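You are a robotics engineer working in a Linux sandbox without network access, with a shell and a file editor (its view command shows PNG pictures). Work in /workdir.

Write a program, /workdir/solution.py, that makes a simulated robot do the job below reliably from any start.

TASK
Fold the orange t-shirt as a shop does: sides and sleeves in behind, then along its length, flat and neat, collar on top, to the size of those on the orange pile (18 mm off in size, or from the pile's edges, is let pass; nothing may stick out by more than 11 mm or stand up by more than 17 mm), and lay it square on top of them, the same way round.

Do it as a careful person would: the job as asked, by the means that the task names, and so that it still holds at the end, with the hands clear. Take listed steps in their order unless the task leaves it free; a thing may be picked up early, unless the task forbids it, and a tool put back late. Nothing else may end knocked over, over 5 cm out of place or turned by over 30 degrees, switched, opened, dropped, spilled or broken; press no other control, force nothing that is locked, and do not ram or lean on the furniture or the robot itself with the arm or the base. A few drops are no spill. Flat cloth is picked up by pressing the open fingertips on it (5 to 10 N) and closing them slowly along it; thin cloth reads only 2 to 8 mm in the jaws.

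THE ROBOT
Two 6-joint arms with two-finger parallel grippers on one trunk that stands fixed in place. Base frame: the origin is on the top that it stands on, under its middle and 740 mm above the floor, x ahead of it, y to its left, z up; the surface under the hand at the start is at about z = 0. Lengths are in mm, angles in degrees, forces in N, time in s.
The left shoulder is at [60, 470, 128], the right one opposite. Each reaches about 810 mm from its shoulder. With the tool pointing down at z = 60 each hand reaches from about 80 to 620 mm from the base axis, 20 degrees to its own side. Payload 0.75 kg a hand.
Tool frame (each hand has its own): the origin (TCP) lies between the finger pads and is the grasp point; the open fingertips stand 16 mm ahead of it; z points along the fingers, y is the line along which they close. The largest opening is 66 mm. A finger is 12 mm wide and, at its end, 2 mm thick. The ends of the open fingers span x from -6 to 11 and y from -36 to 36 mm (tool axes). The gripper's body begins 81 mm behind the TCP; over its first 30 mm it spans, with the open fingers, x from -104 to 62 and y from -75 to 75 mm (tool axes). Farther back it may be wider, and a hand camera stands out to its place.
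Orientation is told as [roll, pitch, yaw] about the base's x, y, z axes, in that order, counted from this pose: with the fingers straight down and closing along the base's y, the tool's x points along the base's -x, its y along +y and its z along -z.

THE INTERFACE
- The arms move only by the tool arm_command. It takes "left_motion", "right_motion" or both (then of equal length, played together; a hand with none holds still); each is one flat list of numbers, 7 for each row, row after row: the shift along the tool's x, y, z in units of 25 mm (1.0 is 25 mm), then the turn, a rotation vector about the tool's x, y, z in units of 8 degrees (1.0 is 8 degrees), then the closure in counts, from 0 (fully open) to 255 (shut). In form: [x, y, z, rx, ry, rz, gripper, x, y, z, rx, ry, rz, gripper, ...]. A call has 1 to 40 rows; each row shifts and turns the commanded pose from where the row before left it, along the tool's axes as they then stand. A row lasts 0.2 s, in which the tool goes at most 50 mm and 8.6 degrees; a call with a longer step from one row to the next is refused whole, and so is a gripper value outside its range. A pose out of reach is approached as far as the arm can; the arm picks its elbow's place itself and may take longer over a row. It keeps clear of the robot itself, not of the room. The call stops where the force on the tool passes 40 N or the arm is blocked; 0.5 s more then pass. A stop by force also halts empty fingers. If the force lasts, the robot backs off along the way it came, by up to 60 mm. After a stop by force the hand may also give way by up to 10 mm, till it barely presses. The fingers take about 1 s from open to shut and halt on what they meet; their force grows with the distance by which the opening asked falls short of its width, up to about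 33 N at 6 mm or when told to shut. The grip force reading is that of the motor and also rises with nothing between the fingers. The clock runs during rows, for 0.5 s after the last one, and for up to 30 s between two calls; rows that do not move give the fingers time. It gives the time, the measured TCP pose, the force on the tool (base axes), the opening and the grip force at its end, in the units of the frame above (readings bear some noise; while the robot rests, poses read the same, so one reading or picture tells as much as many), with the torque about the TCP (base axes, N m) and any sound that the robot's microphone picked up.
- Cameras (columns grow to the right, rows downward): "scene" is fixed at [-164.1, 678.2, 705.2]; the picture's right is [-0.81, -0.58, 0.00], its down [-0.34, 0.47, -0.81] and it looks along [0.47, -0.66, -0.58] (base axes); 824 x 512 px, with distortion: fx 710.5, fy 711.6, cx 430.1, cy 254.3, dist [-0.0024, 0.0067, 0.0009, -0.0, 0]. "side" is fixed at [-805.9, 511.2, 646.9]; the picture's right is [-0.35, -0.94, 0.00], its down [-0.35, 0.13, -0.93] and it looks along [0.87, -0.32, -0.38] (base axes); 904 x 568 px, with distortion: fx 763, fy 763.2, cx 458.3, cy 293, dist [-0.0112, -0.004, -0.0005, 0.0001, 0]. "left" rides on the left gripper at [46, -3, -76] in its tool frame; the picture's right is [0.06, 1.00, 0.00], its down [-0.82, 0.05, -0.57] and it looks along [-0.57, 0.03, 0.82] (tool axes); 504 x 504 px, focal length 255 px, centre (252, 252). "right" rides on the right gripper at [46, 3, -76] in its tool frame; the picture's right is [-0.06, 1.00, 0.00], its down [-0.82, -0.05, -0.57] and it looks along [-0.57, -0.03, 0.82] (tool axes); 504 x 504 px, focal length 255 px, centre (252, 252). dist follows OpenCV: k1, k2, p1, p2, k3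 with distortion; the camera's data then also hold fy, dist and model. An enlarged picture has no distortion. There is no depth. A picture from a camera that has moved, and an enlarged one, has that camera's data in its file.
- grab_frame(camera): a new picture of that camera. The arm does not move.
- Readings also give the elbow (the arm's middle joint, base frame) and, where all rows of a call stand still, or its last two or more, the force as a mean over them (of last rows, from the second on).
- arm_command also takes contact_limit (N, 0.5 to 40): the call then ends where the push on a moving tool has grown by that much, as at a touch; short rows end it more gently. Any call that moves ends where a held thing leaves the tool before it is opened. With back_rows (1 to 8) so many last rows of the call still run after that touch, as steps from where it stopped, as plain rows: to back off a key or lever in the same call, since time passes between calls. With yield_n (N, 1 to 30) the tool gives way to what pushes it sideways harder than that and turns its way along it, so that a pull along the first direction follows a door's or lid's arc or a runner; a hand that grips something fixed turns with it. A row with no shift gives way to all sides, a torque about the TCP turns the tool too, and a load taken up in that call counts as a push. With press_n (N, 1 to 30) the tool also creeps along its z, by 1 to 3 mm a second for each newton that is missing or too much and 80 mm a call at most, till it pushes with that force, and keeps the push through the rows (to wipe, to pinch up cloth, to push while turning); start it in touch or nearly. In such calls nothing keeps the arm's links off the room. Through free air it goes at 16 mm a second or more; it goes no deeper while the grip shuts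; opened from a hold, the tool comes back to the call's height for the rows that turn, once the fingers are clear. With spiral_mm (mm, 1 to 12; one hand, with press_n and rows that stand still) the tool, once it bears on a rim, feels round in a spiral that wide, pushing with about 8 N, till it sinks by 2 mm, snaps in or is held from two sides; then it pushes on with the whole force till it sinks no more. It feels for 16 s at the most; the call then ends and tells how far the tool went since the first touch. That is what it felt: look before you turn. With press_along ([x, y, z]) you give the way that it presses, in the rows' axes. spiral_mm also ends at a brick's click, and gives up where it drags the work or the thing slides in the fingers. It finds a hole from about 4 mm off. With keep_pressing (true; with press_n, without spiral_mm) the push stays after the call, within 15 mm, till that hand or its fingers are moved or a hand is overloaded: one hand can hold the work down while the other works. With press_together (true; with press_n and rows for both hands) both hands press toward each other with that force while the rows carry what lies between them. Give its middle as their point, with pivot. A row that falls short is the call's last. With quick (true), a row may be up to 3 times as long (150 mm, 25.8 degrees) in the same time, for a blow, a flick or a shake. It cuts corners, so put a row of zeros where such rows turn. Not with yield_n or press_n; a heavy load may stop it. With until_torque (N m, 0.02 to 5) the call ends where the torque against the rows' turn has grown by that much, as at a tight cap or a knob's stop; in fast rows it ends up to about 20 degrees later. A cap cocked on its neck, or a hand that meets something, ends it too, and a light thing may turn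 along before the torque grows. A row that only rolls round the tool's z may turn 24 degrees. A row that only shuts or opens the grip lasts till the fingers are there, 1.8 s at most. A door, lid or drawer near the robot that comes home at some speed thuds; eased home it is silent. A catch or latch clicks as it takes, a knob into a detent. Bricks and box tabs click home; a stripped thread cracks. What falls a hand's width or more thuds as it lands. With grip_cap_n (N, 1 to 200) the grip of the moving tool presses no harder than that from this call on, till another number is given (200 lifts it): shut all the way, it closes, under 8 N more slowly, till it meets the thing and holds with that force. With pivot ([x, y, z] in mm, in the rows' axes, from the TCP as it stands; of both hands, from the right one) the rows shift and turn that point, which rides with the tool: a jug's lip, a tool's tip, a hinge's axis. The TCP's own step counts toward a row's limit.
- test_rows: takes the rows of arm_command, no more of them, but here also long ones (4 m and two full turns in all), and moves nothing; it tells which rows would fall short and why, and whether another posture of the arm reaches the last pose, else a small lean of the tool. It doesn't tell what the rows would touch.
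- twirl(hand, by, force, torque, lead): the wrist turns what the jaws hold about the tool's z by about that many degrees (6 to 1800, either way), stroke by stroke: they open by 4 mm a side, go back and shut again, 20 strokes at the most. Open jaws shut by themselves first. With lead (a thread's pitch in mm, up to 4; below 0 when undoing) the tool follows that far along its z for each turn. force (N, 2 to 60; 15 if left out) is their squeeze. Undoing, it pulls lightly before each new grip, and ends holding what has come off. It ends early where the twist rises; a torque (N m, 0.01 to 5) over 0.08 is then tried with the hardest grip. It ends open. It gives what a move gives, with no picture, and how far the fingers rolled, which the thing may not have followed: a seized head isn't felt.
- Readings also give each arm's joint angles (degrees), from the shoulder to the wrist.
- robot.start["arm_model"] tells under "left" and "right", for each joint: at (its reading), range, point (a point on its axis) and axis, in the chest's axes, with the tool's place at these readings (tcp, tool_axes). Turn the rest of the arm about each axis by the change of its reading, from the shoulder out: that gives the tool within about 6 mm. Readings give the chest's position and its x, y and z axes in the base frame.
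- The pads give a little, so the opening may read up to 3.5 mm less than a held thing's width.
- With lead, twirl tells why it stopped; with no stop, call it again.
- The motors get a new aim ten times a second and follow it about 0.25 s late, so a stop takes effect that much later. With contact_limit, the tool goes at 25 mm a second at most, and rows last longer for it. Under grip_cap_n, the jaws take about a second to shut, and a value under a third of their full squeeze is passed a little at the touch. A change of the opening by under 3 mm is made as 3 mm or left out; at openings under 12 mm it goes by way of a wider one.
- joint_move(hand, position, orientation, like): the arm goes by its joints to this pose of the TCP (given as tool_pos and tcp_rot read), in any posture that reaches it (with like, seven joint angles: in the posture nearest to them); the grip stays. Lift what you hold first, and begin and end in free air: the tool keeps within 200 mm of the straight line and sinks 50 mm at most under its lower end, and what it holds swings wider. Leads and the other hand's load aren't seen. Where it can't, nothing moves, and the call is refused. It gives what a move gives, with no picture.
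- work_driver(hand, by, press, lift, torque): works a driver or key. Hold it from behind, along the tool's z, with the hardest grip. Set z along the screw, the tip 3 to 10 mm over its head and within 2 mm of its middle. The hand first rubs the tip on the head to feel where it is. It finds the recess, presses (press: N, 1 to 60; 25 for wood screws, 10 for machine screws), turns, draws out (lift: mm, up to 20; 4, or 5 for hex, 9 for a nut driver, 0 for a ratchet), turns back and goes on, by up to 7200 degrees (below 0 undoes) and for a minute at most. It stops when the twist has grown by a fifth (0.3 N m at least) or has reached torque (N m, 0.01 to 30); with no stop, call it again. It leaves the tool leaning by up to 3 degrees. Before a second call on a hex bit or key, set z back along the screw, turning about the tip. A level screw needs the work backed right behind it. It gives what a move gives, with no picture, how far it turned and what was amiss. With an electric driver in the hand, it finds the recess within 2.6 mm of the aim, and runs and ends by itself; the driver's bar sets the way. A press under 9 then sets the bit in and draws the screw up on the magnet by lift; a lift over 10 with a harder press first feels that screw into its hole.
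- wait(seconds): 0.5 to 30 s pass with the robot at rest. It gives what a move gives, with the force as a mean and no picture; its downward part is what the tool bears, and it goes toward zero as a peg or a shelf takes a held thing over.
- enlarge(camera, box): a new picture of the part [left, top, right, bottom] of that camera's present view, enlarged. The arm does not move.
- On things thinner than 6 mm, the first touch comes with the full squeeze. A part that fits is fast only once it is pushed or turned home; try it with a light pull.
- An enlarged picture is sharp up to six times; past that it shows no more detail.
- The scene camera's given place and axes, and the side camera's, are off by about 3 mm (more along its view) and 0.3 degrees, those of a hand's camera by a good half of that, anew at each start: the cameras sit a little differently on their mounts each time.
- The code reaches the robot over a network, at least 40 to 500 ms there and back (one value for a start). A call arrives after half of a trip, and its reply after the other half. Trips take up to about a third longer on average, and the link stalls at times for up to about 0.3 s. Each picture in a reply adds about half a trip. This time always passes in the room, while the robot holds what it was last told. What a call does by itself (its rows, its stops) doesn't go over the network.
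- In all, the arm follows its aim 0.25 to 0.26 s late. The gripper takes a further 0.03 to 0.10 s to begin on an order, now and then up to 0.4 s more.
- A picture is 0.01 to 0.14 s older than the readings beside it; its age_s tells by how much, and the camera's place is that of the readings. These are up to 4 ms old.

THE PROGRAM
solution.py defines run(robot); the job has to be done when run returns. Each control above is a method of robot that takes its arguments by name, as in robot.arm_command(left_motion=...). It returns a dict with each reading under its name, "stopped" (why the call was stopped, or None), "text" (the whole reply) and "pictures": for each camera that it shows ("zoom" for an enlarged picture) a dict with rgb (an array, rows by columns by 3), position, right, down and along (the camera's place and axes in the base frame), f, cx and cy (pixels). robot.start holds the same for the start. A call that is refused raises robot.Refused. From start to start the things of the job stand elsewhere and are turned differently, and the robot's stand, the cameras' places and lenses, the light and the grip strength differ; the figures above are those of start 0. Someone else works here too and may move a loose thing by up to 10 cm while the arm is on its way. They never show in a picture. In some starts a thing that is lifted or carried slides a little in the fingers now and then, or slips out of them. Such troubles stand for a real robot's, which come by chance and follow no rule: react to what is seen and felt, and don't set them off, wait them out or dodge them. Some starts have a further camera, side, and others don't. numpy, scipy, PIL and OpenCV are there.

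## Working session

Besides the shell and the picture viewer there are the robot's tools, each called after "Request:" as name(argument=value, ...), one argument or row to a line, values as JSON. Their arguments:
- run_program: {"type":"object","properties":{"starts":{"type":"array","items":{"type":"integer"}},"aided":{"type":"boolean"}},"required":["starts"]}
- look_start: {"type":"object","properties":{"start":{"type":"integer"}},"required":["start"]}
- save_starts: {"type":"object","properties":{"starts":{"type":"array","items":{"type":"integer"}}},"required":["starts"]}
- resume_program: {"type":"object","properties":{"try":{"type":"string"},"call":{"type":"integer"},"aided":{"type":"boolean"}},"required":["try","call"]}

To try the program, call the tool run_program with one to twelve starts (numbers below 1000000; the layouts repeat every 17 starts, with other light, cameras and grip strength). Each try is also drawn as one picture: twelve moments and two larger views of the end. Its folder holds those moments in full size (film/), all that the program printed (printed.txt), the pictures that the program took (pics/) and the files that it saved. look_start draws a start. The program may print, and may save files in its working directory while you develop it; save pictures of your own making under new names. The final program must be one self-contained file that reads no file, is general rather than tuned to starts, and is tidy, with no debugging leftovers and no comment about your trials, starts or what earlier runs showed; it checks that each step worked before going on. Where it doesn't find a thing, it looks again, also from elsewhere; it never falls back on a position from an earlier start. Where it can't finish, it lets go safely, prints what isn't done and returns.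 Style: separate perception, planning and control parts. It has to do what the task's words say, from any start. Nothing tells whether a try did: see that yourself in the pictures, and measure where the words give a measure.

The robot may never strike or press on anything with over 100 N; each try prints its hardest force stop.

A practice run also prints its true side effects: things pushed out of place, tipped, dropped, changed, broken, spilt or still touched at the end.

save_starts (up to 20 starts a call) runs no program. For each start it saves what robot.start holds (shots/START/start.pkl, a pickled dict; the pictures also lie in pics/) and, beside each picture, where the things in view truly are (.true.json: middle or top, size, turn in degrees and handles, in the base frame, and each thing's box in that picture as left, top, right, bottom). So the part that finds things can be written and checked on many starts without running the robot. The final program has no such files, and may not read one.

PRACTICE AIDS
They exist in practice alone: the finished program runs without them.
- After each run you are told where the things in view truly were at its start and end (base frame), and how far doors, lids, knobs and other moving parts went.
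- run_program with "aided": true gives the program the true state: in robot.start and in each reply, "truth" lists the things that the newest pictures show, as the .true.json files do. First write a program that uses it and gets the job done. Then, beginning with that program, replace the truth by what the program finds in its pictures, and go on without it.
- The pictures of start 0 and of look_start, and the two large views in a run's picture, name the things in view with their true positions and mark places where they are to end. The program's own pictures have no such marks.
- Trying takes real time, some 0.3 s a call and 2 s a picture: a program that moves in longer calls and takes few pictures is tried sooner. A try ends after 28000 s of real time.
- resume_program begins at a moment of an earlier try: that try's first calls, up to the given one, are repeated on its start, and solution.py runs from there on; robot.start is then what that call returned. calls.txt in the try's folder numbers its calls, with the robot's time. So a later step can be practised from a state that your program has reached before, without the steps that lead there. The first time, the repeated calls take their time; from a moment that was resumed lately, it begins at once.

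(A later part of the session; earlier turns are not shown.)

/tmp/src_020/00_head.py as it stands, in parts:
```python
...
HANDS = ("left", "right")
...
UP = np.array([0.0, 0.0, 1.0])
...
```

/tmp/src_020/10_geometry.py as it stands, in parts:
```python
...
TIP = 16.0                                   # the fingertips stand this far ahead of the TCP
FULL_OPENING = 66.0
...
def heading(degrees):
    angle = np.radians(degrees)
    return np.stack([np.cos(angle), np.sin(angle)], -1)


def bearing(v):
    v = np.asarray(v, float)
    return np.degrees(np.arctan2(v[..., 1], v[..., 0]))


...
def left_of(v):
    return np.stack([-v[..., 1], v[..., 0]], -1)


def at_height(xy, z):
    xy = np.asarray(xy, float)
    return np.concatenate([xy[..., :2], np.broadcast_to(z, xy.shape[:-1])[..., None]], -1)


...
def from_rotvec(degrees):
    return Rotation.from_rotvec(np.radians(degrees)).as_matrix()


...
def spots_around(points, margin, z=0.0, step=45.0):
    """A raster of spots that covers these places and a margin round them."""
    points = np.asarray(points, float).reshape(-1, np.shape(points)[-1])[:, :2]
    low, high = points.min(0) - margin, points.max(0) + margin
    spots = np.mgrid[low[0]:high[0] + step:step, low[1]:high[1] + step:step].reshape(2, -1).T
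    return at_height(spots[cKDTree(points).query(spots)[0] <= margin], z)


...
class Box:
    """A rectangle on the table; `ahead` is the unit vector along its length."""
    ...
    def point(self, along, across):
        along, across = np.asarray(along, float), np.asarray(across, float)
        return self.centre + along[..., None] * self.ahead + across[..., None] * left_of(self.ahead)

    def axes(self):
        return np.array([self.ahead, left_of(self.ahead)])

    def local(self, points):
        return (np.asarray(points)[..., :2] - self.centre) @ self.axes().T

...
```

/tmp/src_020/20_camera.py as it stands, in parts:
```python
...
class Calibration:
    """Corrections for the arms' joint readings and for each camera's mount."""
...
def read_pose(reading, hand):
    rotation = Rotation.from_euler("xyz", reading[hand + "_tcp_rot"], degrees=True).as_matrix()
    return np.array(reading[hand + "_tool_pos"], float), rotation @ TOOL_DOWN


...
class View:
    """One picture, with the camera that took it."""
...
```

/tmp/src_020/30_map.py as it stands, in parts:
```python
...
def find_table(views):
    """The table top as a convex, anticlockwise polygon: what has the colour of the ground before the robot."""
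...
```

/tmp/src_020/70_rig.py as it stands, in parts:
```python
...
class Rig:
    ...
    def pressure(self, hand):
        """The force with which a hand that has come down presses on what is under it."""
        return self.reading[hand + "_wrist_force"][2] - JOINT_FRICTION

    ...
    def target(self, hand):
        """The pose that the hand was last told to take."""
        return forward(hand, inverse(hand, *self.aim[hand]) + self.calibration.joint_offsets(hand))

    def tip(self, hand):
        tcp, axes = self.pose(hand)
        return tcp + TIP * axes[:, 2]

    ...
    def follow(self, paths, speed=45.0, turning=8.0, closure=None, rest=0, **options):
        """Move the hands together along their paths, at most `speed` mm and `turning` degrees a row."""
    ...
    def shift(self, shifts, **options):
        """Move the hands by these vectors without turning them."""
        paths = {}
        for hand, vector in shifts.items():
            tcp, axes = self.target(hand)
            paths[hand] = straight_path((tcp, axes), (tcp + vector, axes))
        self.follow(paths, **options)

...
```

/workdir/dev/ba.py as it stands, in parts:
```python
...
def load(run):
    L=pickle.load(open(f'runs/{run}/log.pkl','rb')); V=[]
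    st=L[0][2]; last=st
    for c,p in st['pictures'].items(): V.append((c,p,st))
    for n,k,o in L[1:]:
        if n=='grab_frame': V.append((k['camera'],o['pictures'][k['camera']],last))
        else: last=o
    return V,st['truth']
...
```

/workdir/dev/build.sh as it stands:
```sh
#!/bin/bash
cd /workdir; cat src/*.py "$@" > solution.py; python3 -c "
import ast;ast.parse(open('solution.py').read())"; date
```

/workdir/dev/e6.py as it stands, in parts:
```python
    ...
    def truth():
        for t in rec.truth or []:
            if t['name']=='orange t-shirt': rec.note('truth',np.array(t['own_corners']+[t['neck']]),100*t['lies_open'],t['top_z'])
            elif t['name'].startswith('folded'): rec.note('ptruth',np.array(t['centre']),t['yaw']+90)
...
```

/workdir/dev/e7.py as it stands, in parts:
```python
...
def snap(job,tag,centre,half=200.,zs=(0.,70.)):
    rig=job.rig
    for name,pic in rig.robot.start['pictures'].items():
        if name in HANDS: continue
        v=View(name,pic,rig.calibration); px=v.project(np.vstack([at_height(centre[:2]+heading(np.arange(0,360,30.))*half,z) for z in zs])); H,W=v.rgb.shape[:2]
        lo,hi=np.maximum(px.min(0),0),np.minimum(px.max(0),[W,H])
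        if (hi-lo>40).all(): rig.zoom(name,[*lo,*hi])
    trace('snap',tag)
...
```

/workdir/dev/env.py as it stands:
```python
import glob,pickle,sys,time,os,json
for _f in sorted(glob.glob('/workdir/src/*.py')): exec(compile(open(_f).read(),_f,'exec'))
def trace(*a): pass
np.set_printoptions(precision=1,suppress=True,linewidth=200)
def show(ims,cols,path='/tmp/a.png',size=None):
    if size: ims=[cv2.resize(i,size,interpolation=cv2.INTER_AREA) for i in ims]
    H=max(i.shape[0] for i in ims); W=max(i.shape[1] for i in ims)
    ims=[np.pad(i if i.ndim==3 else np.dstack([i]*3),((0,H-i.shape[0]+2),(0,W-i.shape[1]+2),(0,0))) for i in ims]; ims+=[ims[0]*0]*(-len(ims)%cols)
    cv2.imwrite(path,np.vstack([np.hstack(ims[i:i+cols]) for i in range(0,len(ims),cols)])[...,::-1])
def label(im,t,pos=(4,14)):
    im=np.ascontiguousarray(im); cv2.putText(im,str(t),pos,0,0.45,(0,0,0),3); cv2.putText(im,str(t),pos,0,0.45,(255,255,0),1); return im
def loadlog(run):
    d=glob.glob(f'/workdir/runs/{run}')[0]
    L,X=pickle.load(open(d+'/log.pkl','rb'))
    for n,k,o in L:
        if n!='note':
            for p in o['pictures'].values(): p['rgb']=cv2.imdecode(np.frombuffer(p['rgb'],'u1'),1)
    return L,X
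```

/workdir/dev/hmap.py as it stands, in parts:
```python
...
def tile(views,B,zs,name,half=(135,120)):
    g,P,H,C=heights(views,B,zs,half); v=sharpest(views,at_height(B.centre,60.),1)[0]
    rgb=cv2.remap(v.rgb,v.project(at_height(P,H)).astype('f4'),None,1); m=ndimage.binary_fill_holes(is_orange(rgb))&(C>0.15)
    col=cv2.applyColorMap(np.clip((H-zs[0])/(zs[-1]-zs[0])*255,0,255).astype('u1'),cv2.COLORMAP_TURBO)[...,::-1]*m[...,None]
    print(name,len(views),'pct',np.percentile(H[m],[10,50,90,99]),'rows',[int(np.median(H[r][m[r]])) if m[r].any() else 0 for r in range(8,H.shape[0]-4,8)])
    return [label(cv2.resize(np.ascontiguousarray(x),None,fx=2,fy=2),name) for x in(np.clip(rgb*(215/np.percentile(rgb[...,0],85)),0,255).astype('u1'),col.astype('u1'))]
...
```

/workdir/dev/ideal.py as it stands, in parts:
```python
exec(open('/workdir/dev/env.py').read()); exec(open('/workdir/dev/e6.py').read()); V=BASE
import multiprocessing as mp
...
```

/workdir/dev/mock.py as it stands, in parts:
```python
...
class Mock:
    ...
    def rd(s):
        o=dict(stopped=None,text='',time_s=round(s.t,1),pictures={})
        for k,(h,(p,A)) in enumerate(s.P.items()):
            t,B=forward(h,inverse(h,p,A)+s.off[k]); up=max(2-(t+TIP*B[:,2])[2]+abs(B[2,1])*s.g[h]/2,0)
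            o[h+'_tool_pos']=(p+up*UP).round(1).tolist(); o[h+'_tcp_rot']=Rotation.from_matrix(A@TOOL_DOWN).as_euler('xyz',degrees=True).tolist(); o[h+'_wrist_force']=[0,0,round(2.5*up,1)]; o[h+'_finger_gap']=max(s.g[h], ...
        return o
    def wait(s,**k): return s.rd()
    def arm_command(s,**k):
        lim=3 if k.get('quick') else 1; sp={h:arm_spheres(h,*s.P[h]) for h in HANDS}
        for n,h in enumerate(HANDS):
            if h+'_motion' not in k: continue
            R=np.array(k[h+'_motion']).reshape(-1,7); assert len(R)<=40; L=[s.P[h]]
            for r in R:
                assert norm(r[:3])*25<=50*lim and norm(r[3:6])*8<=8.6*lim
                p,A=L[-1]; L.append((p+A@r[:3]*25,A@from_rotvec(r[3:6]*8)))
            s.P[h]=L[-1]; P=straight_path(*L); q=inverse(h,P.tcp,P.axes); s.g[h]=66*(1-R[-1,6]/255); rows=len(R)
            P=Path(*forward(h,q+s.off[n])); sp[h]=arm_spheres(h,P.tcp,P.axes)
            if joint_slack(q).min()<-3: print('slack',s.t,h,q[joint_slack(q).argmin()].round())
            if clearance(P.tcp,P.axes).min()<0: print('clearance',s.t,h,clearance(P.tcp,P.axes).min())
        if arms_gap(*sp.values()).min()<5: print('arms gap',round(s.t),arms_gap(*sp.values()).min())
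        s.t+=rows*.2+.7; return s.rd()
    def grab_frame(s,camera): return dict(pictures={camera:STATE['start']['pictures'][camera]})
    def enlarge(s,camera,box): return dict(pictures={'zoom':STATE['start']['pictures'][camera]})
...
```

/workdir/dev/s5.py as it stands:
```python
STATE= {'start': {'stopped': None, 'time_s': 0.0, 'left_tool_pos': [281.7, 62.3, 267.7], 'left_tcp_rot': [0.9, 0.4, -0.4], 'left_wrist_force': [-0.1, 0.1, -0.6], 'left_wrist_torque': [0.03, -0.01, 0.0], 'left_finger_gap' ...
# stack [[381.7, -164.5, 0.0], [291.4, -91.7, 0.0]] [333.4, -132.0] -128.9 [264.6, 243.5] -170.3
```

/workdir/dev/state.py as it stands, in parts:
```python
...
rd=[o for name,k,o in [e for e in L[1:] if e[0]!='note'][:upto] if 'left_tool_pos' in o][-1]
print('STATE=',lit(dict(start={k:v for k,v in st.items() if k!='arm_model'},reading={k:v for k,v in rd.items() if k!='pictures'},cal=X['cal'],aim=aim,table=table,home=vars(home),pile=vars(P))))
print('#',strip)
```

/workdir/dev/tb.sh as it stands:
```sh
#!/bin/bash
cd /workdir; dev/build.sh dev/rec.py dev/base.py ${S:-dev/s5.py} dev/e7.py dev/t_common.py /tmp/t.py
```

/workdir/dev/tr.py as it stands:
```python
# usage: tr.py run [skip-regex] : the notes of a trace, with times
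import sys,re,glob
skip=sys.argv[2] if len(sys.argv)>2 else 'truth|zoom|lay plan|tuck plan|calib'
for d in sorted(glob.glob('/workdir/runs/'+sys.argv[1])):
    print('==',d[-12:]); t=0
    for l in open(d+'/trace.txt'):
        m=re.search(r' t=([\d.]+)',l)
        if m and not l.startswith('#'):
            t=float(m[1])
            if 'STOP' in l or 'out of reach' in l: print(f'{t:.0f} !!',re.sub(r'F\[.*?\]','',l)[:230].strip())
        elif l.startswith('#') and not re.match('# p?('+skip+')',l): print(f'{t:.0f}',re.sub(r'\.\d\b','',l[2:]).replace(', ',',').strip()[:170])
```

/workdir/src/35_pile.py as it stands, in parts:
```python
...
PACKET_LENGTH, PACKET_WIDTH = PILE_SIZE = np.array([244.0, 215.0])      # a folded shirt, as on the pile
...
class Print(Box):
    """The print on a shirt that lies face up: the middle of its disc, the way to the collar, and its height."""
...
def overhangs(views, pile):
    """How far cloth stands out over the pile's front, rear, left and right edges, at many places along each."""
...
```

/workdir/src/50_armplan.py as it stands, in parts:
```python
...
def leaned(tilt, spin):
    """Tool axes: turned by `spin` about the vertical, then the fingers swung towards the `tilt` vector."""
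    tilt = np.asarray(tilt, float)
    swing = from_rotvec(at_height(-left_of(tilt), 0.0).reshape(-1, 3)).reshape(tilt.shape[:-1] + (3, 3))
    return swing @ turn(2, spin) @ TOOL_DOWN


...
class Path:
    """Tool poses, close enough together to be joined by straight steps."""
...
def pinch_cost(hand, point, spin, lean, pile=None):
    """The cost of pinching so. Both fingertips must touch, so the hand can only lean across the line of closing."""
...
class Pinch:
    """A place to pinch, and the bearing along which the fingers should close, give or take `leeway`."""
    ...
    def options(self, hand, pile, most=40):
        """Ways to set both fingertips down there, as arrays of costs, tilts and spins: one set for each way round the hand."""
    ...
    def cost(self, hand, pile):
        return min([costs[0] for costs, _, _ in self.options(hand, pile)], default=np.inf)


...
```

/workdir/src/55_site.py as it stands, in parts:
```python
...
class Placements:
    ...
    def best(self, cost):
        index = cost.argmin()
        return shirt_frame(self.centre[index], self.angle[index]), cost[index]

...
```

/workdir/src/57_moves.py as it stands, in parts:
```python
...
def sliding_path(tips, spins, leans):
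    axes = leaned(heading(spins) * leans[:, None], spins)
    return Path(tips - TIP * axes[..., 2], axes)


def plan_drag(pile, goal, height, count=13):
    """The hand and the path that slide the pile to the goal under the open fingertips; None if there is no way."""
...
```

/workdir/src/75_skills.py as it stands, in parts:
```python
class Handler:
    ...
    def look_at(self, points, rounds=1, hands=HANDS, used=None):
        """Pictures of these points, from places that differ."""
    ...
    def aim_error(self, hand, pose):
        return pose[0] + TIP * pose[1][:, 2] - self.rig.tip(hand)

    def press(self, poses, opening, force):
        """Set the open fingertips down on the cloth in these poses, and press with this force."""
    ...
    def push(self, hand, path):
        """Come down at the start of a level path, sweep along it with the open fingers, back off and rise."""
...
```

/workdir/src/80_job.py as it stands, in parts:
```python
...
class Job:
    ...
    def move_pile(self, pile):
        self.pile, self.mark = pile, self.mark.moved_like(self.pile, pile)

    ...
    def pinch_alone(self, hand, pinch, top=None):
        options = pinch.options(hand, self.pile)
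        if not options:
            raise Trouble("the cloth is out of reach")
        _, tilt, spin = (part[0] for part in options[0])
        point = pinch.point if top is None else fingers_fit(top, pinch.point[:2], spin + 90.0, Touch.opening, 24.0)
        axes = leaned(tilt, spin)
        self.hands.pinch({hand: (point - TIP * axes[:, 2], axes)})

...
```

```bash
cd /workdir; export OMP_NUM_THREADS=1; cat > dev/state2.py <<'E'
# usage: state2.py run call -> python text that restores the job after that call
exec(open('/workdir/dev/env.py').read())
run,upto=sys.argv[1],int(sys.argv[2]); L,X=loadlog(run); st=L[0][2]
c=Calibration(st); c.values=X['cal']; n=0; aim={h:read_pose(st,h) for h in HANDS}; views=[]; pile=home=Box(**X['pile']); table=None
for name,k,o in L[1:]:
    n+=name!='note'
    if n>upto: break
    if name=='note':
        if o.startswith('pile ') : table=find_table(views)
        if o.startswith('pileat'):
            w=eval('['+o[7:].replace('] ','], ').replace(' ',',').replace(',,',',')+']'); pile=Box(np.array(w[0]),heading(w[1]),244.,215.)
        continue
    if name=='grab_frame': views.append(View(k['camera'],list(o['pictures'].values())[0],c))
    if 'left_tool_pos' in o: rd=o
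    if name=='arm_command':
        for h in HANDS:
            if h+'_motion' in k:
                tcp,ax=aim[h]
                for row in np.array(k[h+'_motion']).reshape(-1,7)*[25,25,25,8,8,8,1]: tcp,ax=tcp+ax@row[:3],ax@from_rotvec(row[3:6])
                aim[h]=(tcp,ax) if not o['stopped'] and 'press_n' not in k and 'out of reach' not in o['text'] else read_pose(o,h)
def lit(x):
    if isinstance(x,np.ndarray): return x.round(6).tolist()
    if isinstance(x,dict): return {a:lit(b) for a,b in x.items() if a not in('rgb','truth','text')}
    if isinstance(x,(list,tuple)): return [lit(b) for b in x]
    return x.item() if isinstance(x,np.generic) else x
print('STATE=',lit(dict(start={k:v for k,v in st.items() if k!='arm_model'},reading={k:v for k,v in rd.items() if k!='pictures'},cal=X['cal'],aim=aim,table=table,home=vars(home),pile=vars(pile))))
E
python3 dev/state2.py 021_start48 156 > dev/s48.py; wc -c dev/s48.py
cat > dev/t_common.py <<'E'
def loaded(job):
    job.mark=Print(job.pile.point(-3.5,-3.5),job.pile.ahead,94.,94.,68.); job.loaded=True
def review(job,tag,expected):
    used={h:[] for h in HANDS}
    views=job.hands.look_at(spots_around([expected.centre],170.,60.),2,used=used)
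    trace('review',tag,len(views)); truth(); snap(job,tag,expected.centre,185.)
E
cat > /tmp/t.py <<'E'
def drag2(job,hand,path,force):
    H=job.hands; rig=job.rig
    f=H.press({hand:(path.tcp[0],path.axes[0])},FULL_OPENING,force+3)
    trace('pressed',f[hand],rig.tip(hand))
    depth=rig.target(hand)[0][2]-path.tcp[0,2]
    rig.follow({hand:Path(path.tcp+depth*UP,path.axes)},speed=20.,turning=6.,press_n=force)
    trace('dragged',H.aim_error(hand,(path.tcp[-1],path.axes[-1])),rig.pressure(hand)); snap(job,'drag',rig.tip(hand),185.)
    rig.shift({hand:60.*UP},speed=25.)
def trial(job):
    loaded(job)
    for part in (0.25,1.0):
        goal=replace(job.pile,centre=job.pile.centre+part*(job.home.centre-job.pile.centre))
        hand,path=plan_drag(job.pile,goal,54.)
        trace('goal',goal.centre,hand,job.pile.local(path.tcp[0]))
        drag2(job,hand,path,11.)
        review(job,'d',goal); job.move_pile(goal)
E
S=dev/s48.py dev/tb.sh; python3 dev/mock.py
```

```text
3752 dev/s48.py
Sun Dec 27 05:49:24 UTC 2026
real 6
sim s 38.0
# drag plan 0.3 [70.5, -37.2]
# goal [483.0, 181.0] left [0.0, 0.0]
# pressed -3.2 [471.0, 104.6, 19.7]
# dragged [-0.0, 0.0, 34.3] -3.2
# review d 4
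# drag plan 0.3 [211.4, -111.5]
# goal [509.3, 418.5] left [0.0, 0.0]
# pressed -3.2 [479.5, 183.4, 24.8]
# dragged [-0.0, -0.1, 29.1] -3.2
# review d 4
```

Request:
resume_program(
  try="021_start48",
  call=156,
  aided=true,
)

```text
start 48: the program ran to its end; ended at 435 s after 33 calls; force stops 0; side effects: none; picture: runs/022_start48/film.png
truly, at the start (base frame, mm): orange t-shirt middle [196.0, 163.0, 30.0], its own corners (two of the hem, then the upper outer ends) [[256.0, 110.0, 2.0], [219.0, 183.0, 4.0], [245.0, 234.0, 1.0], [205.0, 58.0, 1.0]], the middle of its top edge [118.0, 229.0, 9.0], 18% lying open; folded orange t-shirt middle [513.0, 423.0, 31.0], turned 24.0 degrees; folded orange t-shirt middle [514.0, 433.0, 10.0], turned 21.0 degrees
truly, at the end (base frame, mm): orange t-shirt middle [519.0, 385.0, 53.0], its own corners (two of the hem, then the upper outer ends) [[441.0, 455.0, 62.0], [551.0, 485.0, 52.0], [499.0, 462.0, 48.0], [513.0, 429.0, 46.0]], the middle of its top edge [473.0, 500.0, 42.0], 29% lying open; folded orange t-shirt middle [507.0, 385.0, 31.0], turned 23.0 degrees; folded orange t-shirt middle [508.0, 396.0, 10.0], turned 21.0 degrees
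real 349
```

```bash
cd /workdir; export OMP_NUM_THREADS=1; grep -v grab_frame runs/022_start48/trace.txt | cut -c1-200; cat > dev/rev.py <<'E'
exec(open('/workdir/dev/hmap.py').read().split("if __name__")[0])
exec(open(os.environ.get('S','/workdir/dev/s48.py')).read())
st=STATE['start']; c=Calibration(st); c.values=np.array(STATE['cal']); rows=[]
for run in sys.argv[1:]:
    L,X=loadlog(run); views=[]; P=None
    for name,k,o in L[1:]:
        if name=='grab_frame': views.append(View(k['camera'],list(o['pictures'].values())[0],c))
        if name!='note':
            for t in o.get('truth') or []:
                if t['name'].startswith('fold') and t['centre'][2]>20: P=Box(np.array(t['centre'][:2]),heading(t['yaw']+90.),244.,215.)
        if name=='enlarge' and k['camera']=='side':
            z=o['pictures']['zoom']['rgb']; f=300/max(z.shape[:2]); zz=cv2.resize(z,None,fx=f,fy=f,interpolation=cv2.INTER_AREA)
            rows.append(np.clip(zz*(215/np.percentile(zz[...,0],85)),0,255).astype('u1'))
        if name=='note' and o.startswith('review'):
            vs=views[-int(o.split()[-1]):]; rows+=tile(vs,P,np.arange(40,95.,1.5),run[:3]+o[6:],(145,140)); print(overhangs(vs,P)[:,::2].astype(int))
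show(rows,int(os.environ.get('C',4)))
E
python3 dev/rev.py 022_start48
```

```text
# drag plan 0.3 [70.5, -37.2]
# goal [483.0, 181.0] left [0.0, 0.0]
1 arm_command rows=12 t=386.4 real=12 {'quick': True} l:[468.6, 91.6, 117.9] F[-11.3, 9.8, -3.3] g65.9 r:[331.3, -446.0, 265.7] F[0.1, -0.5, 4.4] g65.5
2 arm_command rows=3 t=387.9 real=8 {} l:[469.1, 91.5, 79.1] F[7.5, -6.0, 2.2] g65.9
3 arm_command rows=3 t=389.5 real=22 {} l:[472.0, 94.7, 66.2] F[5.2, -8.6, 11.0] g65.9
4 arm_command rows=2 t=391.1 real=28 {} l:[472.0, 94.6, 65.8] F[2.6, -6.7, 14.1] g65.9
5 arm_command rows=2 t=392.4 real=22 {} l:[472.2, 94.5, 65.7] F[2.4, -5.4, 15.4] g65.9
# pressed 12.2 [465.5, 94.7, 49.6]
6 arm_command rows=5 t=394.4 real=34 {'press_n': 11.0} l:[472.5, 152.0, 65.8] F[5.9, -10.2, 12.8] g65.9
# dragged [17.2, 29.5, 4.4] 9.6
7 enlarge {'camera': 'scene', 'box': [486, 358, 788, 512]} real=8
8 enlarge {'camera': 'side', 'box': [226, 239, 507, 427]} real=12
# snap drag
9 arm_command rows=4 t=397.5 real=29 {} l:[479.9, 171.0, 103.0] F[-2.1, 1.5, -4.0] g65.9
10 arm_command rows=12 t=400.9 real=4 {'quick': True} l:[510.1, 220.9, 416.1] F[7.6, -5.7, 5.5] g65.9 r:[302.0, -141.7, 516.1] F[-4.5, -3.9, -8.3] g65.5
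13 arm_command rows=12 t=405.6 real=4 {'quick': True} l:[407.2, 335.8, 406.9] F[-6.2, 1.6, -8.3] g65.9 r:[451.9, -176.3, 470.4] F[0.8, 1.0, 4.5] g65.5
# review d 4
# truth [[419.0, 222.0, 62.0], [529.0, 252.0, 53.0], [478.0, 230.0, 48.0], [492.0, 196.0, 46.0], [452.0, 268.0, 42.0]] 29.0 77.0
# ptruth [483.0, 153.0, 31.0] 113.0
# ptruth [484.0, 164.0, 10.0] 110.0
16 enlarge {'camera': 'scene', 'box': [510, 362, 820, 512]} real=3
17 enlarge {'camera': 'side', 'box': [200, 238, 481, 425]} real=2
# snap d
# drag plan 0.3 [211.4, -111.5]
# goal [509.3, 418.5] left [0.0, 0.0]
18 arm_command rows=10 t=412.6 real=6 {'quick': True} l:[497.4, 200.3, 121.9] F[-1.2, 1.6, 2.8] g65.9 r:[334.6, -444.7, 260.3] F[7.1, 1.0, 3.0] g65.5
19 arm_command rows=3 t=414.2 real=4 {} l:[496.8, 200.6, 86.8] F[1.7, 0.1, 3.2] g65.9
20 arm_command rows=4 t=415.9 real=13 {} l:[490.8, 188.7, 64.2] F[2.5, -0.7, 10.1] g65.5
21 arm_command rows=2 t=417.3 real=23 {} l:[491.6, 188.1, 63.4] F[1.6, 0.7, 17.7] g65.5
# pressed 14.5 [484.5, 187.9, 47.2]
22 arm_command rows=13 t=420.8 real=43 {'press_n': 11.0} l:[516.4, 422.9, 63.2] F[5.3, -6.0, 12.6] g65.9
# dragged [-1.1, -0.9, 7.1] 9.4
23 enlarge {'camera': 'scene', 'box': [679, 354, 824, 512]} real=7
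24 enlarge {'camera': 'side', 'box': [0, 257, 304, 464]} real=10
# snap drag
25 arm_command rows=4 t=423.8 real=23 {} l:[512.2, 441.1, 102.7] F[1.6, -0.5, -4.8] g65.9
26 arm_command rows=13 t=427.5 real=6 {'quick': True} l:[534.7, 400.3, 471.2] F[1.7, 0.1, -1.5] g65.9 r:[321.1, -128.3, 463.6] F[-5.2, -4.9, -6.7] g65.5
29 arm_command rows=9 t=431.7 real=4 {'quick': True} l:[497.3, 412.7, 378.0] F[-10.6, 2.4, -10.9] g65.9 r:[291.7, -204.1, 604.1] F[-1.0, -5.2, -13.3] g65.5
# review d 4
# truth [[441.0, 455.0, 62.0], [551.0, 485.0, 52.0], [499.0, 462.0, 48.0], [513.0, 429.0, 46.0], [473.0, 500.0, 42.0]] 29.0 77.0
# ptruth [507.0, 385.0, 31.0] 113.0
# ptruth [508.0, 396.0, 10.0] 111.0
32 enlarge {'camera': 'scene', 'box': [678, 354, 824, 512]} real=2
33 enlarge {'camera': 'side', 'box': [0, 257, 305, 465]} real=2
# snap dTraceback (most recent call last):
  File "/workdir/dev/rev.py", line 1, in <module>
    exec(open('/workdir/dev/hmap.py').read().split("if __name__")[0])
    ~~~~^^^^^^^^^^^^^^^^^^^^^^^^^^^^^^^^^^^^^^^^^^^^^^^^^^^^^^^^^^^^^
  File "<string>", line 1
    exec(open('/workdir/dev/tops.py').read().split("
                                                   ^
SyntaxError: unterminated string literal (detected at line 1)
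```

View /tmp/a.png

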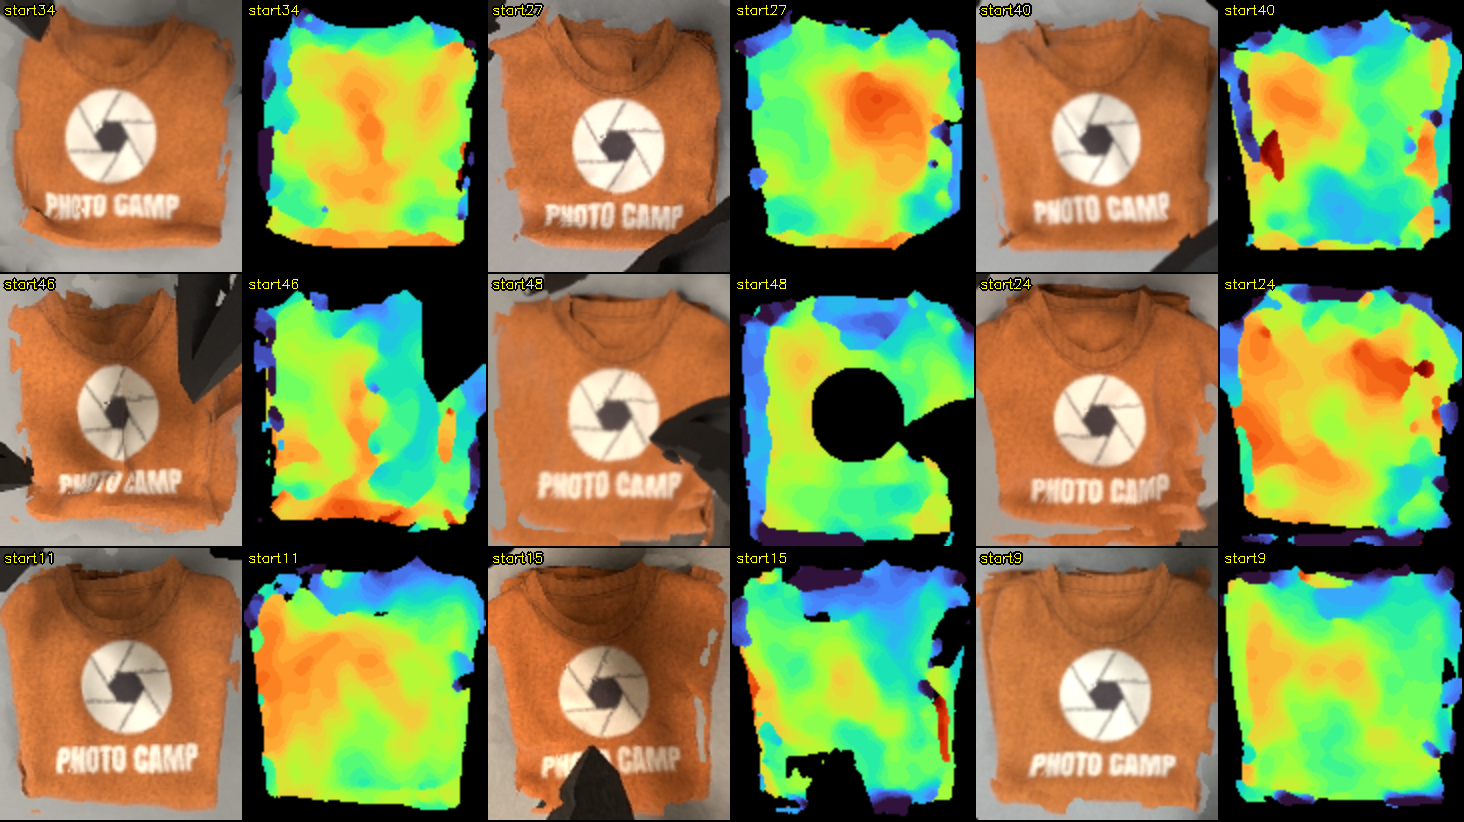

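```bash
cd /workdir; export OMP_NUM_THREADS=1; sed -i '1s/.*/exec(open("\/workdir\/dev\/hmap.py").read().split("\\nif __name__")[0])/' dev/rev.py; python3 dev/rev.py 022_start48
```

```text
022 d 4 4 pct [50.5 64.  71.5 77.5] rows [0, 53, 52, 58, 65, 65, 64, 64, 64, 65, 67, 65, 64, 61, 65, 65, 40]
[[-25 -25  -6 -12 -13 -14 -16  -7  -6  -5 -25]
 [ -8  -5  -3  -1   1   2   1   0  -2  -3 -25]
 [-20  -8  -1  -1  -1  -2  -2  -3  -2   1 -25]
 [-15 -14  -8  -1   5  13  18  14   0 -20 -25]]
022 d 4 4 pct [49.  62.5 71.5 83.5] rows [0, 53, 53, 55, 64, 64, 62, 59, 62, 62, 68, 65, 64, 61, 62, 81, 0]
[[-25 -25  -2 -16 -14 -25 -15  -9  -6  -4 -25]
 [  8 -10  -4  -2   1   3   4   3  -3  -7 -25]
 [-20 -10  -1  -1  -2  -3  -3  -5  -3  14  16]
 [-25 -13  -8  -3   4  11  17  15  -2 -19 -25]]
```

View /tmp/a.png

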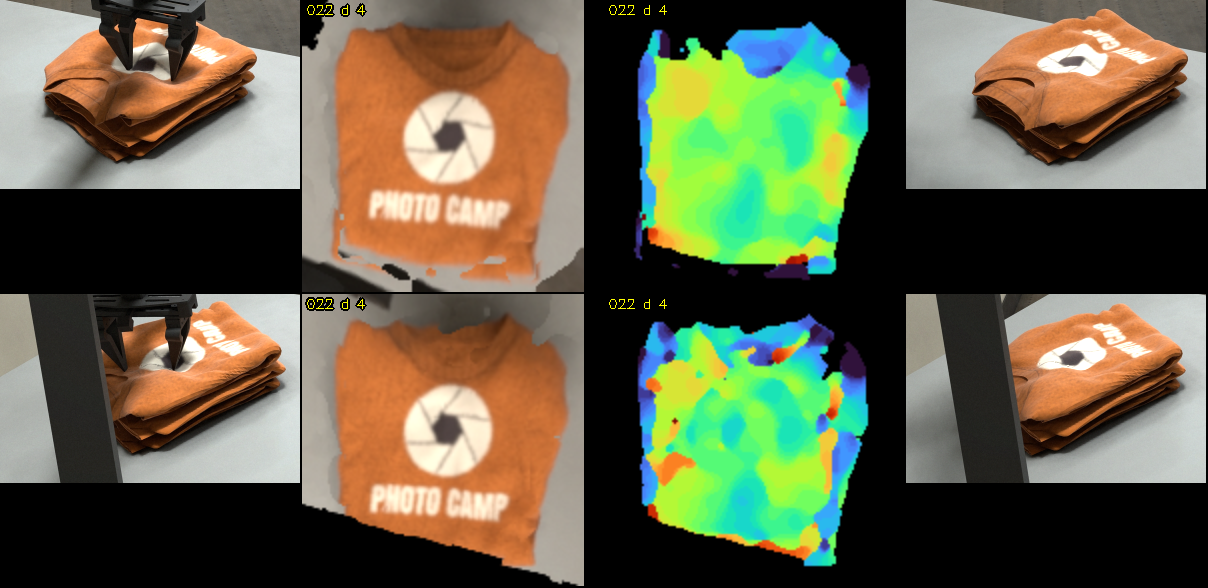

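```bash
cd /workdir; export OMP_NUM_THREADS=1; for r in runs/019*; do echo $r $(head -1 $r/trace.txt | cut -c1-150); done
cat > /tmp/t.py <<'E'
def pat(job,along,side,z,inward):
    pile=job.pile; way=-side*left_of(pile.ahead); edge=pile.point(along,side*PACKET_WIDTH/2); best=(np.inf,)
    edges=at_height(edge+np.linspace(-48.,inward,7)[:,None]*way,z); L=np.arange(-22.,40.,4.)
    for hand,flip in itertools.product(HANDS,(1,-1)):
        tips=edges-at_height((8.5-2.5*flip)*way,0.); spin=np.full(7,bearing(way)+90.*(1-flip)); leans,sp=np.meshgrid(L,spin)
        c=pinch_cost(hand,tips[:,None],sp,flip*leans).max(0)
        if c.min()<best[0]: best=c.min(),hand,sliding_path(tips,spin,np.full(7,flip*L[c.argmin()])),L[c.argmin()]
    trace('pat',best[0],best[1],best[3]); job.hands.push(best[1],best[2])
def flatten(job,place,closing,force):
    p=Pinch(at_height(place,54.),closing,30.); hand=min(HANDS,key=lambda h:p.cost(h,job.pile)); _,tilt,spin=(x[0] for x in p.options(hand,job.pile)[0]); A=leaned(tilt,spin)
    f=job.hands.press({hand:(p.point-TIP*A[:,2],A)},36.,force); trace('flatten',hand,tilt,f[hand],job.rig.tip(hand)); snap(job,'f',job.pile.centre,185.); job.rig.shift({hand:60.*UP},speed=25.)
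def trial(job):
    loaded(job); a=bearing(job.pile.ahead)
    pat(job,35.,-1,44.,8.); review(job,'pat',job.pile)
    flatten(job,job.pile.point(60.,58.),a,10.); flatten(job,job.pile.point(-98.,75.),a+90,10.); review(job,'flat',job.pile)
E
S=dev/s48.py dev/tb.sh; python3 dev/mock.py
```

```text
runs/019_start0 # {'time': 340.0}
runs/019_start1 # {'time': 340.0, 'strip': (200.0, 0.035)}
runs/019_start10 # {'time': 340.0, 'strip': (204.0, 0.012), 'tuck_in': 185.0, 'tuck_up': 195.0}
runs/019_start11 # {'time': 340.0}
runs/019_start14 # {'time': 340.0, 'strip': (200.0, 0.035)}
runs/019_start15 # {'time': 340.0, 'strip': (204.0, 0.012), 'tuck_in': 185.0, 'tuck_up': 195.0}
runs/019_start2 # {'time': 340.0, 'strip': (204.0, 0.012), 'tuck_in': 185.0, 'tuck_up': 195.0}
runs/019_start3 # {'time': 340.0}
runs/019_start4 # {'time': 340.0, 'strip': (200.0, 0.035)}
runs/019_start6 # {'time': 340.0, 'strip': (204.0, 0.012), 'tuck_in': 185.0, 'tuck_up': 195.0}
runs/019_start7 # {'time': 340.0}
runs/019_start9 # {'time': 340.0, 'strip': (200.0, 0.035)}
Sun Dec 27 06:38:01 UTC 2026
real 3
sim s 39.00000000000001
# pat 1.1 left -22.0
# pushed [-0.0, 0.0, 0.0] [-0.0, -0.1, -0.0] [20.5, 8.1] -3.2
# review pat 4
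# flatten left [0.0, 0.0] -3.2 [396.2, 138.5, 32.0]
# flatten left [5.5, -14.0] -3.2 [438.4, -14.6, 19.1]
# review flat 4
```

Request:
resume_program(
  try="021_start48",
  call=156,
  aided=true,
)

```text
start 48: the program ran to its end; ended at 434 s after 35 calls; force stops 0; side effects: camp pile was pushed out of place; picture: runs/023_start48/film.png
truly, at the start (base frame, mm): orange t-shirt middle [196.0, 163.0, 30.0], its own corners (two of the hem, then the upper outer ends) [[256.0, 110.0, 2.0], [219.0, 183.0, 4.0], [245.0, 234.0, 1.0], [205.0, 58.0, 1.0]], the middle of its top edge [118.0, 229.0, 9.0], 18% lying open; folded orange t-shirt middle [513.0, 423.0, 31.0], turned 24.0 degrees; folded orange t-shirt middle [514.0, 433.0, 10.0], turned 21.0 degrees
truly, at the end (base frame, mm): orange t-shirt middle [492.0, 96.0, 54.0], its own corners (two of the hem, then the upper outer ends) [[413.0, 169.0, 59.0], [521.0, 194.0, 54.0], [471.0, 168.0, 48.0], [490.0, 141.0, 46.0]], the middle of its top edge [445.0, 211.0, 43.0], 29% lying open; folded orange t-shirt middle [481.0, 100.0, 31.0], turned 24.0 degrees; folded orange t-shirt middle [482.0, 112.0, 10.0], turned 21.0 degrees
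real 290
```

```bash
cd /workdir; export OMP_NUM_THREADS=1; grep '^#' runs/023_start48/trace.txt | cut -c1-200; C=5 python3 dev/rev.py 023_start48
```

```text
# pat 1.1 left -22.0
# pushed [11.8, 13.7, 23.6] [-1.0, -4.0, 2.8] [20.5, 8.1] -3.8
# review pat 4
# truth [[414.0, 164.0, 64.0], [522.0, 194.0, 54.0], [472.0, 168.0, 48.0], [490.0, 141.0, 46.0], [443.0, 208.0, 44.0]] 29.0 85.0
# ptruth [481.0, 100.0, 31.0] 114.0
# ptruth [482.0, 112.0, 10.0] 111.0
# snap pat
# flatten left [0.0, 0.0] 10.9 [393.3, 133.2, 49.0]
# snap f
# flatten left [5.5, -14.0] 8.8 [429.3, -24.9, 50.9]
# snap f
# review flat 4
# truth [[413.0, 169.0, 59.0], [521.0, 194.0, 54.0], [471.0, 168.0, 48.0], [490.0, 141.0, 46.0], [445.0, 211.0, 43.0]] 29.0 84.0
# ptruth [481.0, 100.0, 31.0] 114.0
# ptruth [482.0, 112.0, 10.0] 111.0
# snap flat
023 pat 4 4 pct [47.5 67.  73.  77.5] rows [0, 46, 50, 53, 64, 68, 70, 73, 71, 70, 68, 68, 65, 61, 63, 68, 40]
[[-25 -20  -8  -9 -13 -13 -13  -6  -5  -6 -25]
 [-15 -11  -5  -4  -1   1   1   1   0  -1 -25]
 [-25  -4   1   2   1   0  -1   0   1   2 -25]
 [-13 -13  -9  -6  -6  -2  11  11  -2 -15 -25]]
023 flat 4 4 pct [47.5 65.5 73.  77.5] rows [0, 47, 49, 52, 64, 65, 65, 71, 70, 70, 68, 67, 64, 62, 64, 68, 40]
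[[-25 -19  -6 -10 -11 -11 -11  -7  -3  -4 -25]
 [-15  -8  -5  -3   0   0   1   2   1  -1 -25]
 [-20  -4   2   1   2  -1   0  -1   0  -1 -25]
 [-11 -13  -8  -7  -6  -3  10  11   0 -15 -25]]
```

View /tmp/a.png

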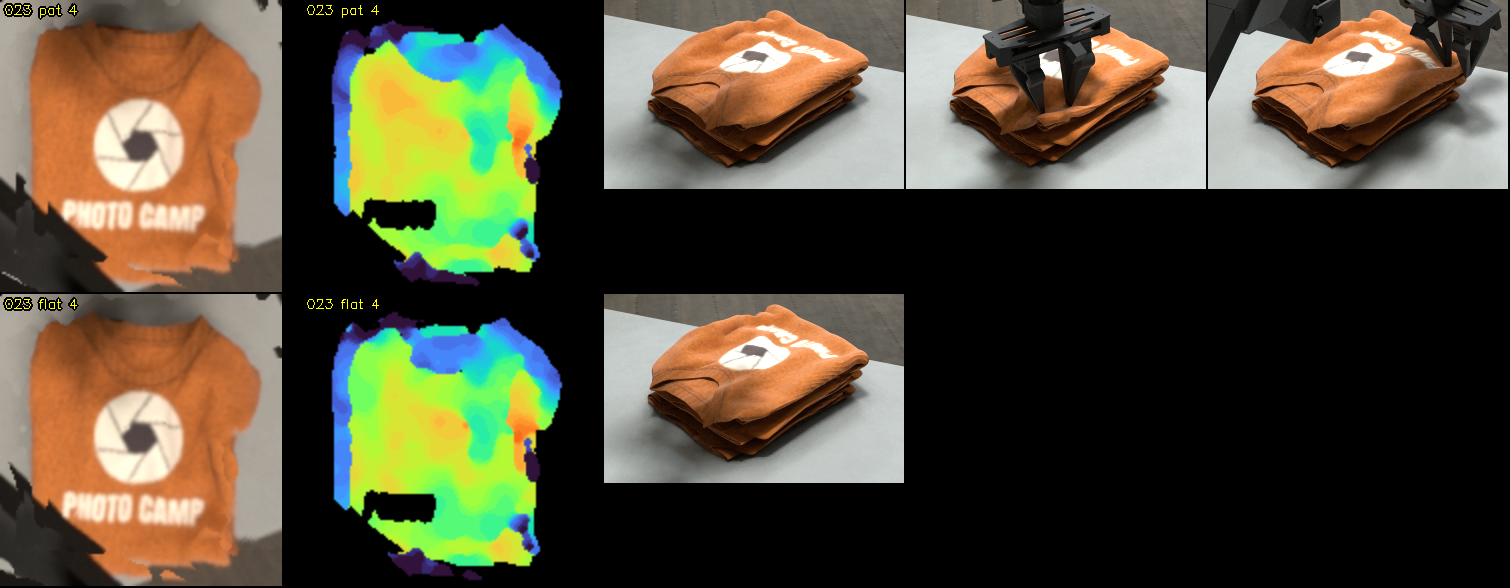

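```bash
cd /workdir; export OMP_NUM_THREADS=1; for s in 34 27 40 46 48 24 35 37 39 47 50; do echo "== $s"; python3 dev/tr.py 021_start$s 'zoomed|truth' | grep -E '^[0-9]+ (seen|lay (hem|sle)|shake|first (T|F)|second|trouble|stack|options)' | sed -E 's/ \[\[.*//; s/\(([0-9.]+), True, .(.).\)/H\2\1/g; s/\(([0-9.]+), False, .(.).\)/S\2\1/g; s/ \[[-0-9]+,[-0-9]+\] -?[0-9]+$//; s/ None//; s/options/o/; s/  +/ /g' | sed -E 's/^[0-9]+ (o |lay)/\1/' | tr '\n' '|' | cut -c1-1100; echo; done; python3 -c "
import pickle,numpy as np
for k,w in sorted(pickle.load(open('dev/worlds.pkl','rb')).items()): print(k,np.round(w[0]).astype(int).tolist(),np.round(w[1]),np.round(w[3]) if np.ndim(w[3])<2 else np.mean(w[3],0).round())"
```

```text
== 34
27 seen |o []|84 shake 491|106 seen collar |o [(999,False,'l'),(82,False,'r'),(36,False,'l'),(999,False,'r')]|lay sleeve left|139 seen hem 327 up|o [(19,True,'l'),(64,True,'r')]|lay hem left|175 seen collar hem 339 up flat|175 first False right -1|210 second right|244 stack|

== 27
26 seen |o []|114 shake 461|131 seen |o []|190 shake 477|216 seen collar up|o [(999,False,'l'),(38,False,'r'),(82,False,'l'),(999,False,'r')]|lay sleeve right|250 seen hem 335 up|o [(71,True,'l'),(13,True,'r')]|lay hem right|293 seen collar hem 334 up flat|293 first True left -1|324 second left|388 stack|

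== 40
22 seen |o []|90 shake 470|107 seen |o []|158 shake 493|175 seen |o []|230 shake 468|247 seen collar |o [(83,False,'l'),(999,False,'r'),(999,False,'l'),(36,False,'r')]|lay sleeve right|286 seen hem 323 up|o [(74,True,'l'),(14,True,'r')]|lay hem right|332 seen collar hem 334 up flat|332 first False left 1|366 second left|417 stack|

== 46
27 seen |o []|96 shake 489|118 seen collar |o [(114,False,'l'),(81,False,'r'),(37,False,'l'),(68,False,'r')]|lay sleeve left|147 seen hem 331 up|o [(21,True,'l'),(77,True,'r')]|lay hem left|192 seen collar hem 336 up flat|192 first False left 1|236 seen|296 shake 512|318 seen collar up|o [(999,False,'l'),(37,False,'r'),(83,False,'l'),(999,False,'r')]|lay sleeve right|352 seen hem 326 up|o [(79,True,'l'),(17,True,'r')]|lay hem right|392 seen collar hem 338 up flat|392 first False left 1|434 second left|508 stack|

== 48
28 seen |o []|130 shake 510|153 seen collar |o [(86,False,'l'),(999,False,'r'),(999,False,'l'),(36,False,'r')]|lay sleeve right|192 seen hem 334 up|o [(999,True,'l'),(21,True,'r')]|lay hem right|236 seen collar hem 333 up flat|236 first False left 1|274 second left|336 stack|

== 24
23 seen |o []|83 shake 495|100 seen hem 343|o [(77,True,'l'),(87,True,'r'),(114,True,'l'),(100,True,'r')]|lay hem left|146 seen hem 346|o [(999,True,'l'),(999,True,'r'),(999,True,'l'),(999,True,'r')]|202 shake 489|218 seen collar |o [(104,False,'l'),(81,False,'r'),(36,False,'l'),(59,False,'r')]|lay sleeve left|251 seen hem 330 up|o [(16,True,'l'),(71,True,'r')]|lay hem left|280 seen collar hem 340 up flat|280 first False left 1|314 second left|373 stack|

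== 35
20 seen |o []|74 shake 482|93 seen |o []|172 shake 474|187 seen hem 295|o [(999,True,'l'),(999,True,'r'),(999,True,'l'),(999,True,'r')]|249 shake 441|265 seen hem 264|o [(999,True,'l'),(999,True,'r'),(999,True,'l'),(999,True,'r')]|323 shake 505|338 seen |o []|401 shake 474|422 seen hem 233|o [(999,True,'l'),(999,True,'r'),(999,True,'l'),(999,True,'r')]|481 shake 489|

== 37
22 seen |o []|85 shake 478|106 seen hem 301|o [(999,True,'l'),(83,True,'r'),(112,True,'l'),(999,True,'r')]|lay hem right|163 seen hem 330|o [(124,True,'l'),(161,True,'r'),(189,True,'l'),(146,True,'r')]|lay hem left|192 seen collar hem 329|o [(164,True,'l'),(999,True,'r'),(999,True,'l'),(186,True,'r'),(85,False,'l'),(999,False,'r'),(999,False,'l'),(36,False,'r')]|lay sleeve right|223 seen hem 335 up|o [(154,True,'l'),(91,True,'r')]|lay hem right|257 seen collar hem 334 up flat|257 first False left 1|289 second left|314 seen|372 shake 488|390 seen hem 232|o [(100,True,'l'),(83,True,'r'),(111,True,'l'),(121,True,'r')]|lay hem right|422 seen hem 273|o [(171,True,'l'),(119,True,'r'),(147,True,'l'),(192,True,'r')]|lay hem right|454 seen hem 283|o [(999,True,'l'),(154,True,'r'),(182,True,'l'),(999,True,'r')]|476 trouble the left hand holds no cloth|

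== 39
29 seen |o []|93 shake 505|112 seen collar |o [(107,False,'l'),(81,False,'r'),(36,False,'l'),(62,False,'r')]|lay sleeve left|145 seen hem 350|o [(78,True,'l'),(144,True,'r'),(160,True,'l'),(112,True,'r')]|lay hem left|195 seen collar hem 343|o [(999,True,'l'),(999,True,'r'),(999,True,'l'),(999,True,'r'),(116,False,'l'),(999,False,'r'),(999,False,'l'),(71,False,'r')]|lay sleeve right|236 seen hem 343 up|o [(999,True,'l'),(62,True,'r')]|lay hem right|279 seen hem 349 up|o [(999,True,'l'),(90,True,'r')]|lay hem right|325 seen hem 345|o [(999,True,'l'),(189,True,'r'),(213,True,'l'),(999,True,'r')]|342 trouble the left hand holds no cloth|356 seen hem 340 up|o [(999,True,'l'),(129,True,'r')]|lay hem right|394 seen hem 344|o [(999,True,'l'),(223,True,'r'),(248,True,'l'),(999,True,'r')]|492 shake 480|

== 47
27 seen |o []|94 shake 527|113 seen collar |o [(999,False,'l'),(82,False,'r'),(36,False,'l'),(999,False,'r')]|lay sleeve left|149 seen hem 347 up|o [(24,True,'l'),(67,True,'r')]|lay hem left|190 seen collar hem 343 up flat|190 first False right -1|232 second right|264 seen|321 shake 476|340 seen hem 275|o [(90,True,'l'),(999,True,'r'),(999,True,'l'),(105,True,'r')]|lay hem left|391 seen hem 310|o [(999,True,'l'),(999,True,'r'),(999,True,'l'),(999,True,'r')]|459 shake 447|

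== 50
26 seen |o []|114 shake 492|136 seen collar |o [(999,False,'l'),(82,False,'r'),(39,False,'l'),(999,False,'r')]|lay sleeve left|174 seen hem 339|o [(81,True,'l'),(999,True,'r'),(999,True,'l'),(102,True,'r')]|lay hem left|220 seen collar hem 338|o [(999,True,'l'),(999,True,'r'),(999,True,'l'),(999,True,'r'),(118,False,'l'),(999,False,'r'),(999,False,'l'),(71,False,'r')]|lay sleeve right|252 seen hem 304 up|o [(999,True,'l'),(999,True,'r')]|308 shake 492|329 seen collar |o []|417 shake 473|438 seen collar |o []|526 shake 465|

0 [[598, 664], [100, 664], [-212, 376], [-224, -128], [-218, -590], [-206, -608], [406, -614], [610, -602], [616, 640]] [ 115. -216.] [161. 112.  30.]
1 [[922, 274], [370, 844], [334, 850], [-350, 178], [-350, 82], [-284, -206], [-98, -398], [184, -482], [856, 190]] [524. 236.] [164. 128.  30.]
2 [[616, 670], [-212, 670], [-236, -452], [-218, -554], [148, -614], [604, -614], [628, 652]] [ 143. -210.] [209. 102.  30.]
3 [[934, 346], [442, 844], [274, 850], [-350, 238], [-350, -182], [-122, -410], [184, -422]] [499. 359.] [203. 219.  30.]
4 [[940, 274], [430, 790], [358, 838], [196, 706], [-350, 166], [-350, -254], [-164, -446], [190, -476]] [416. 351.] [194. 106.  30.]
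5 [[562, 658], [-194, 670], [-260, 658], [-272, 586], [-266, -590], [-248, -614], [562, -620], [574, -440], [574, 640]] [273. 269.] [213. -14.  30.]
6 [[934, 274], [760, 466], [364, 850], [340, 850], [-350, 166], [-350, -206], [-314, -278], [-158, -440], [190, -482]] [504. 395.] [170. 101.  30.]
7 [[616, 712], [94, 712], [-212, 520], [-212, -50], [-116, -386], [154, -572], [616, -578], [628, -560], [634, 688]] [340. 419.] [187.  71.  30.]
8 [[664, 556], [172, 562], [-158, 436], [-170, 418], [-176, -422], [64, -728], [658, -728], [670, -710], [676, 538]] [224. 268.] [288. -97.  30.]
9 [[760, 520], [184, 526], [-68, 406], [-80, -398], [94, -764], [760, -764], [772, -428], [772, 502]] [ 323. -436.] [ 350. -129.   30.]
10 [[616, 706], [-194, 706], [-206, 688], [-218, -152], [-80, -362], [142, -578], [610, -578], [628, -554], [628, 688]] [319. 432.] [148.  47.  30.]
11 [[862, 226], [292, 778], [256, 778], [-350, 160], [-350, -392], [-302, -464], [-200, -560], [196, -482], [862, 196]] [304. 235.] [157. -10.  30.]
12 [[940, 280], [394, 820], [346, 844], [-350, 160], [-350, -110], [-308, -188], [-122, -410], [184, -488], [820, 142]] [335. 434.] [251.  93.  30.]
13 [[652, 718], [52, 718], [-170, 454], [-188, -416], [-170, -452], [172, -560], [652, -554], [664, -524], [664, 700]] [ 179. -212.] [262.  89.  30.]
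14 [[940, 346], [430, 850], [262, 850], [-332, 256], [-350, 208], [-350, -188], [-128, -416], [172, -428]] [513. 423.] [196. 163.  30.]
15 [[694, 580], [172, 580], [-134, 394], [-128, -398], [58, -704], [100, -716], [706, -704], [718, -686], [712, 484]] [ 304. -410.] [322. -68.  30.]
16 [[934, 286], [376, 850], [334, 850], [-350, 160], [-350, -212], [-314, -284], [-152, -440], [196, -488], [880, 208]] [491. 360.] [151.  93.  30.]
```

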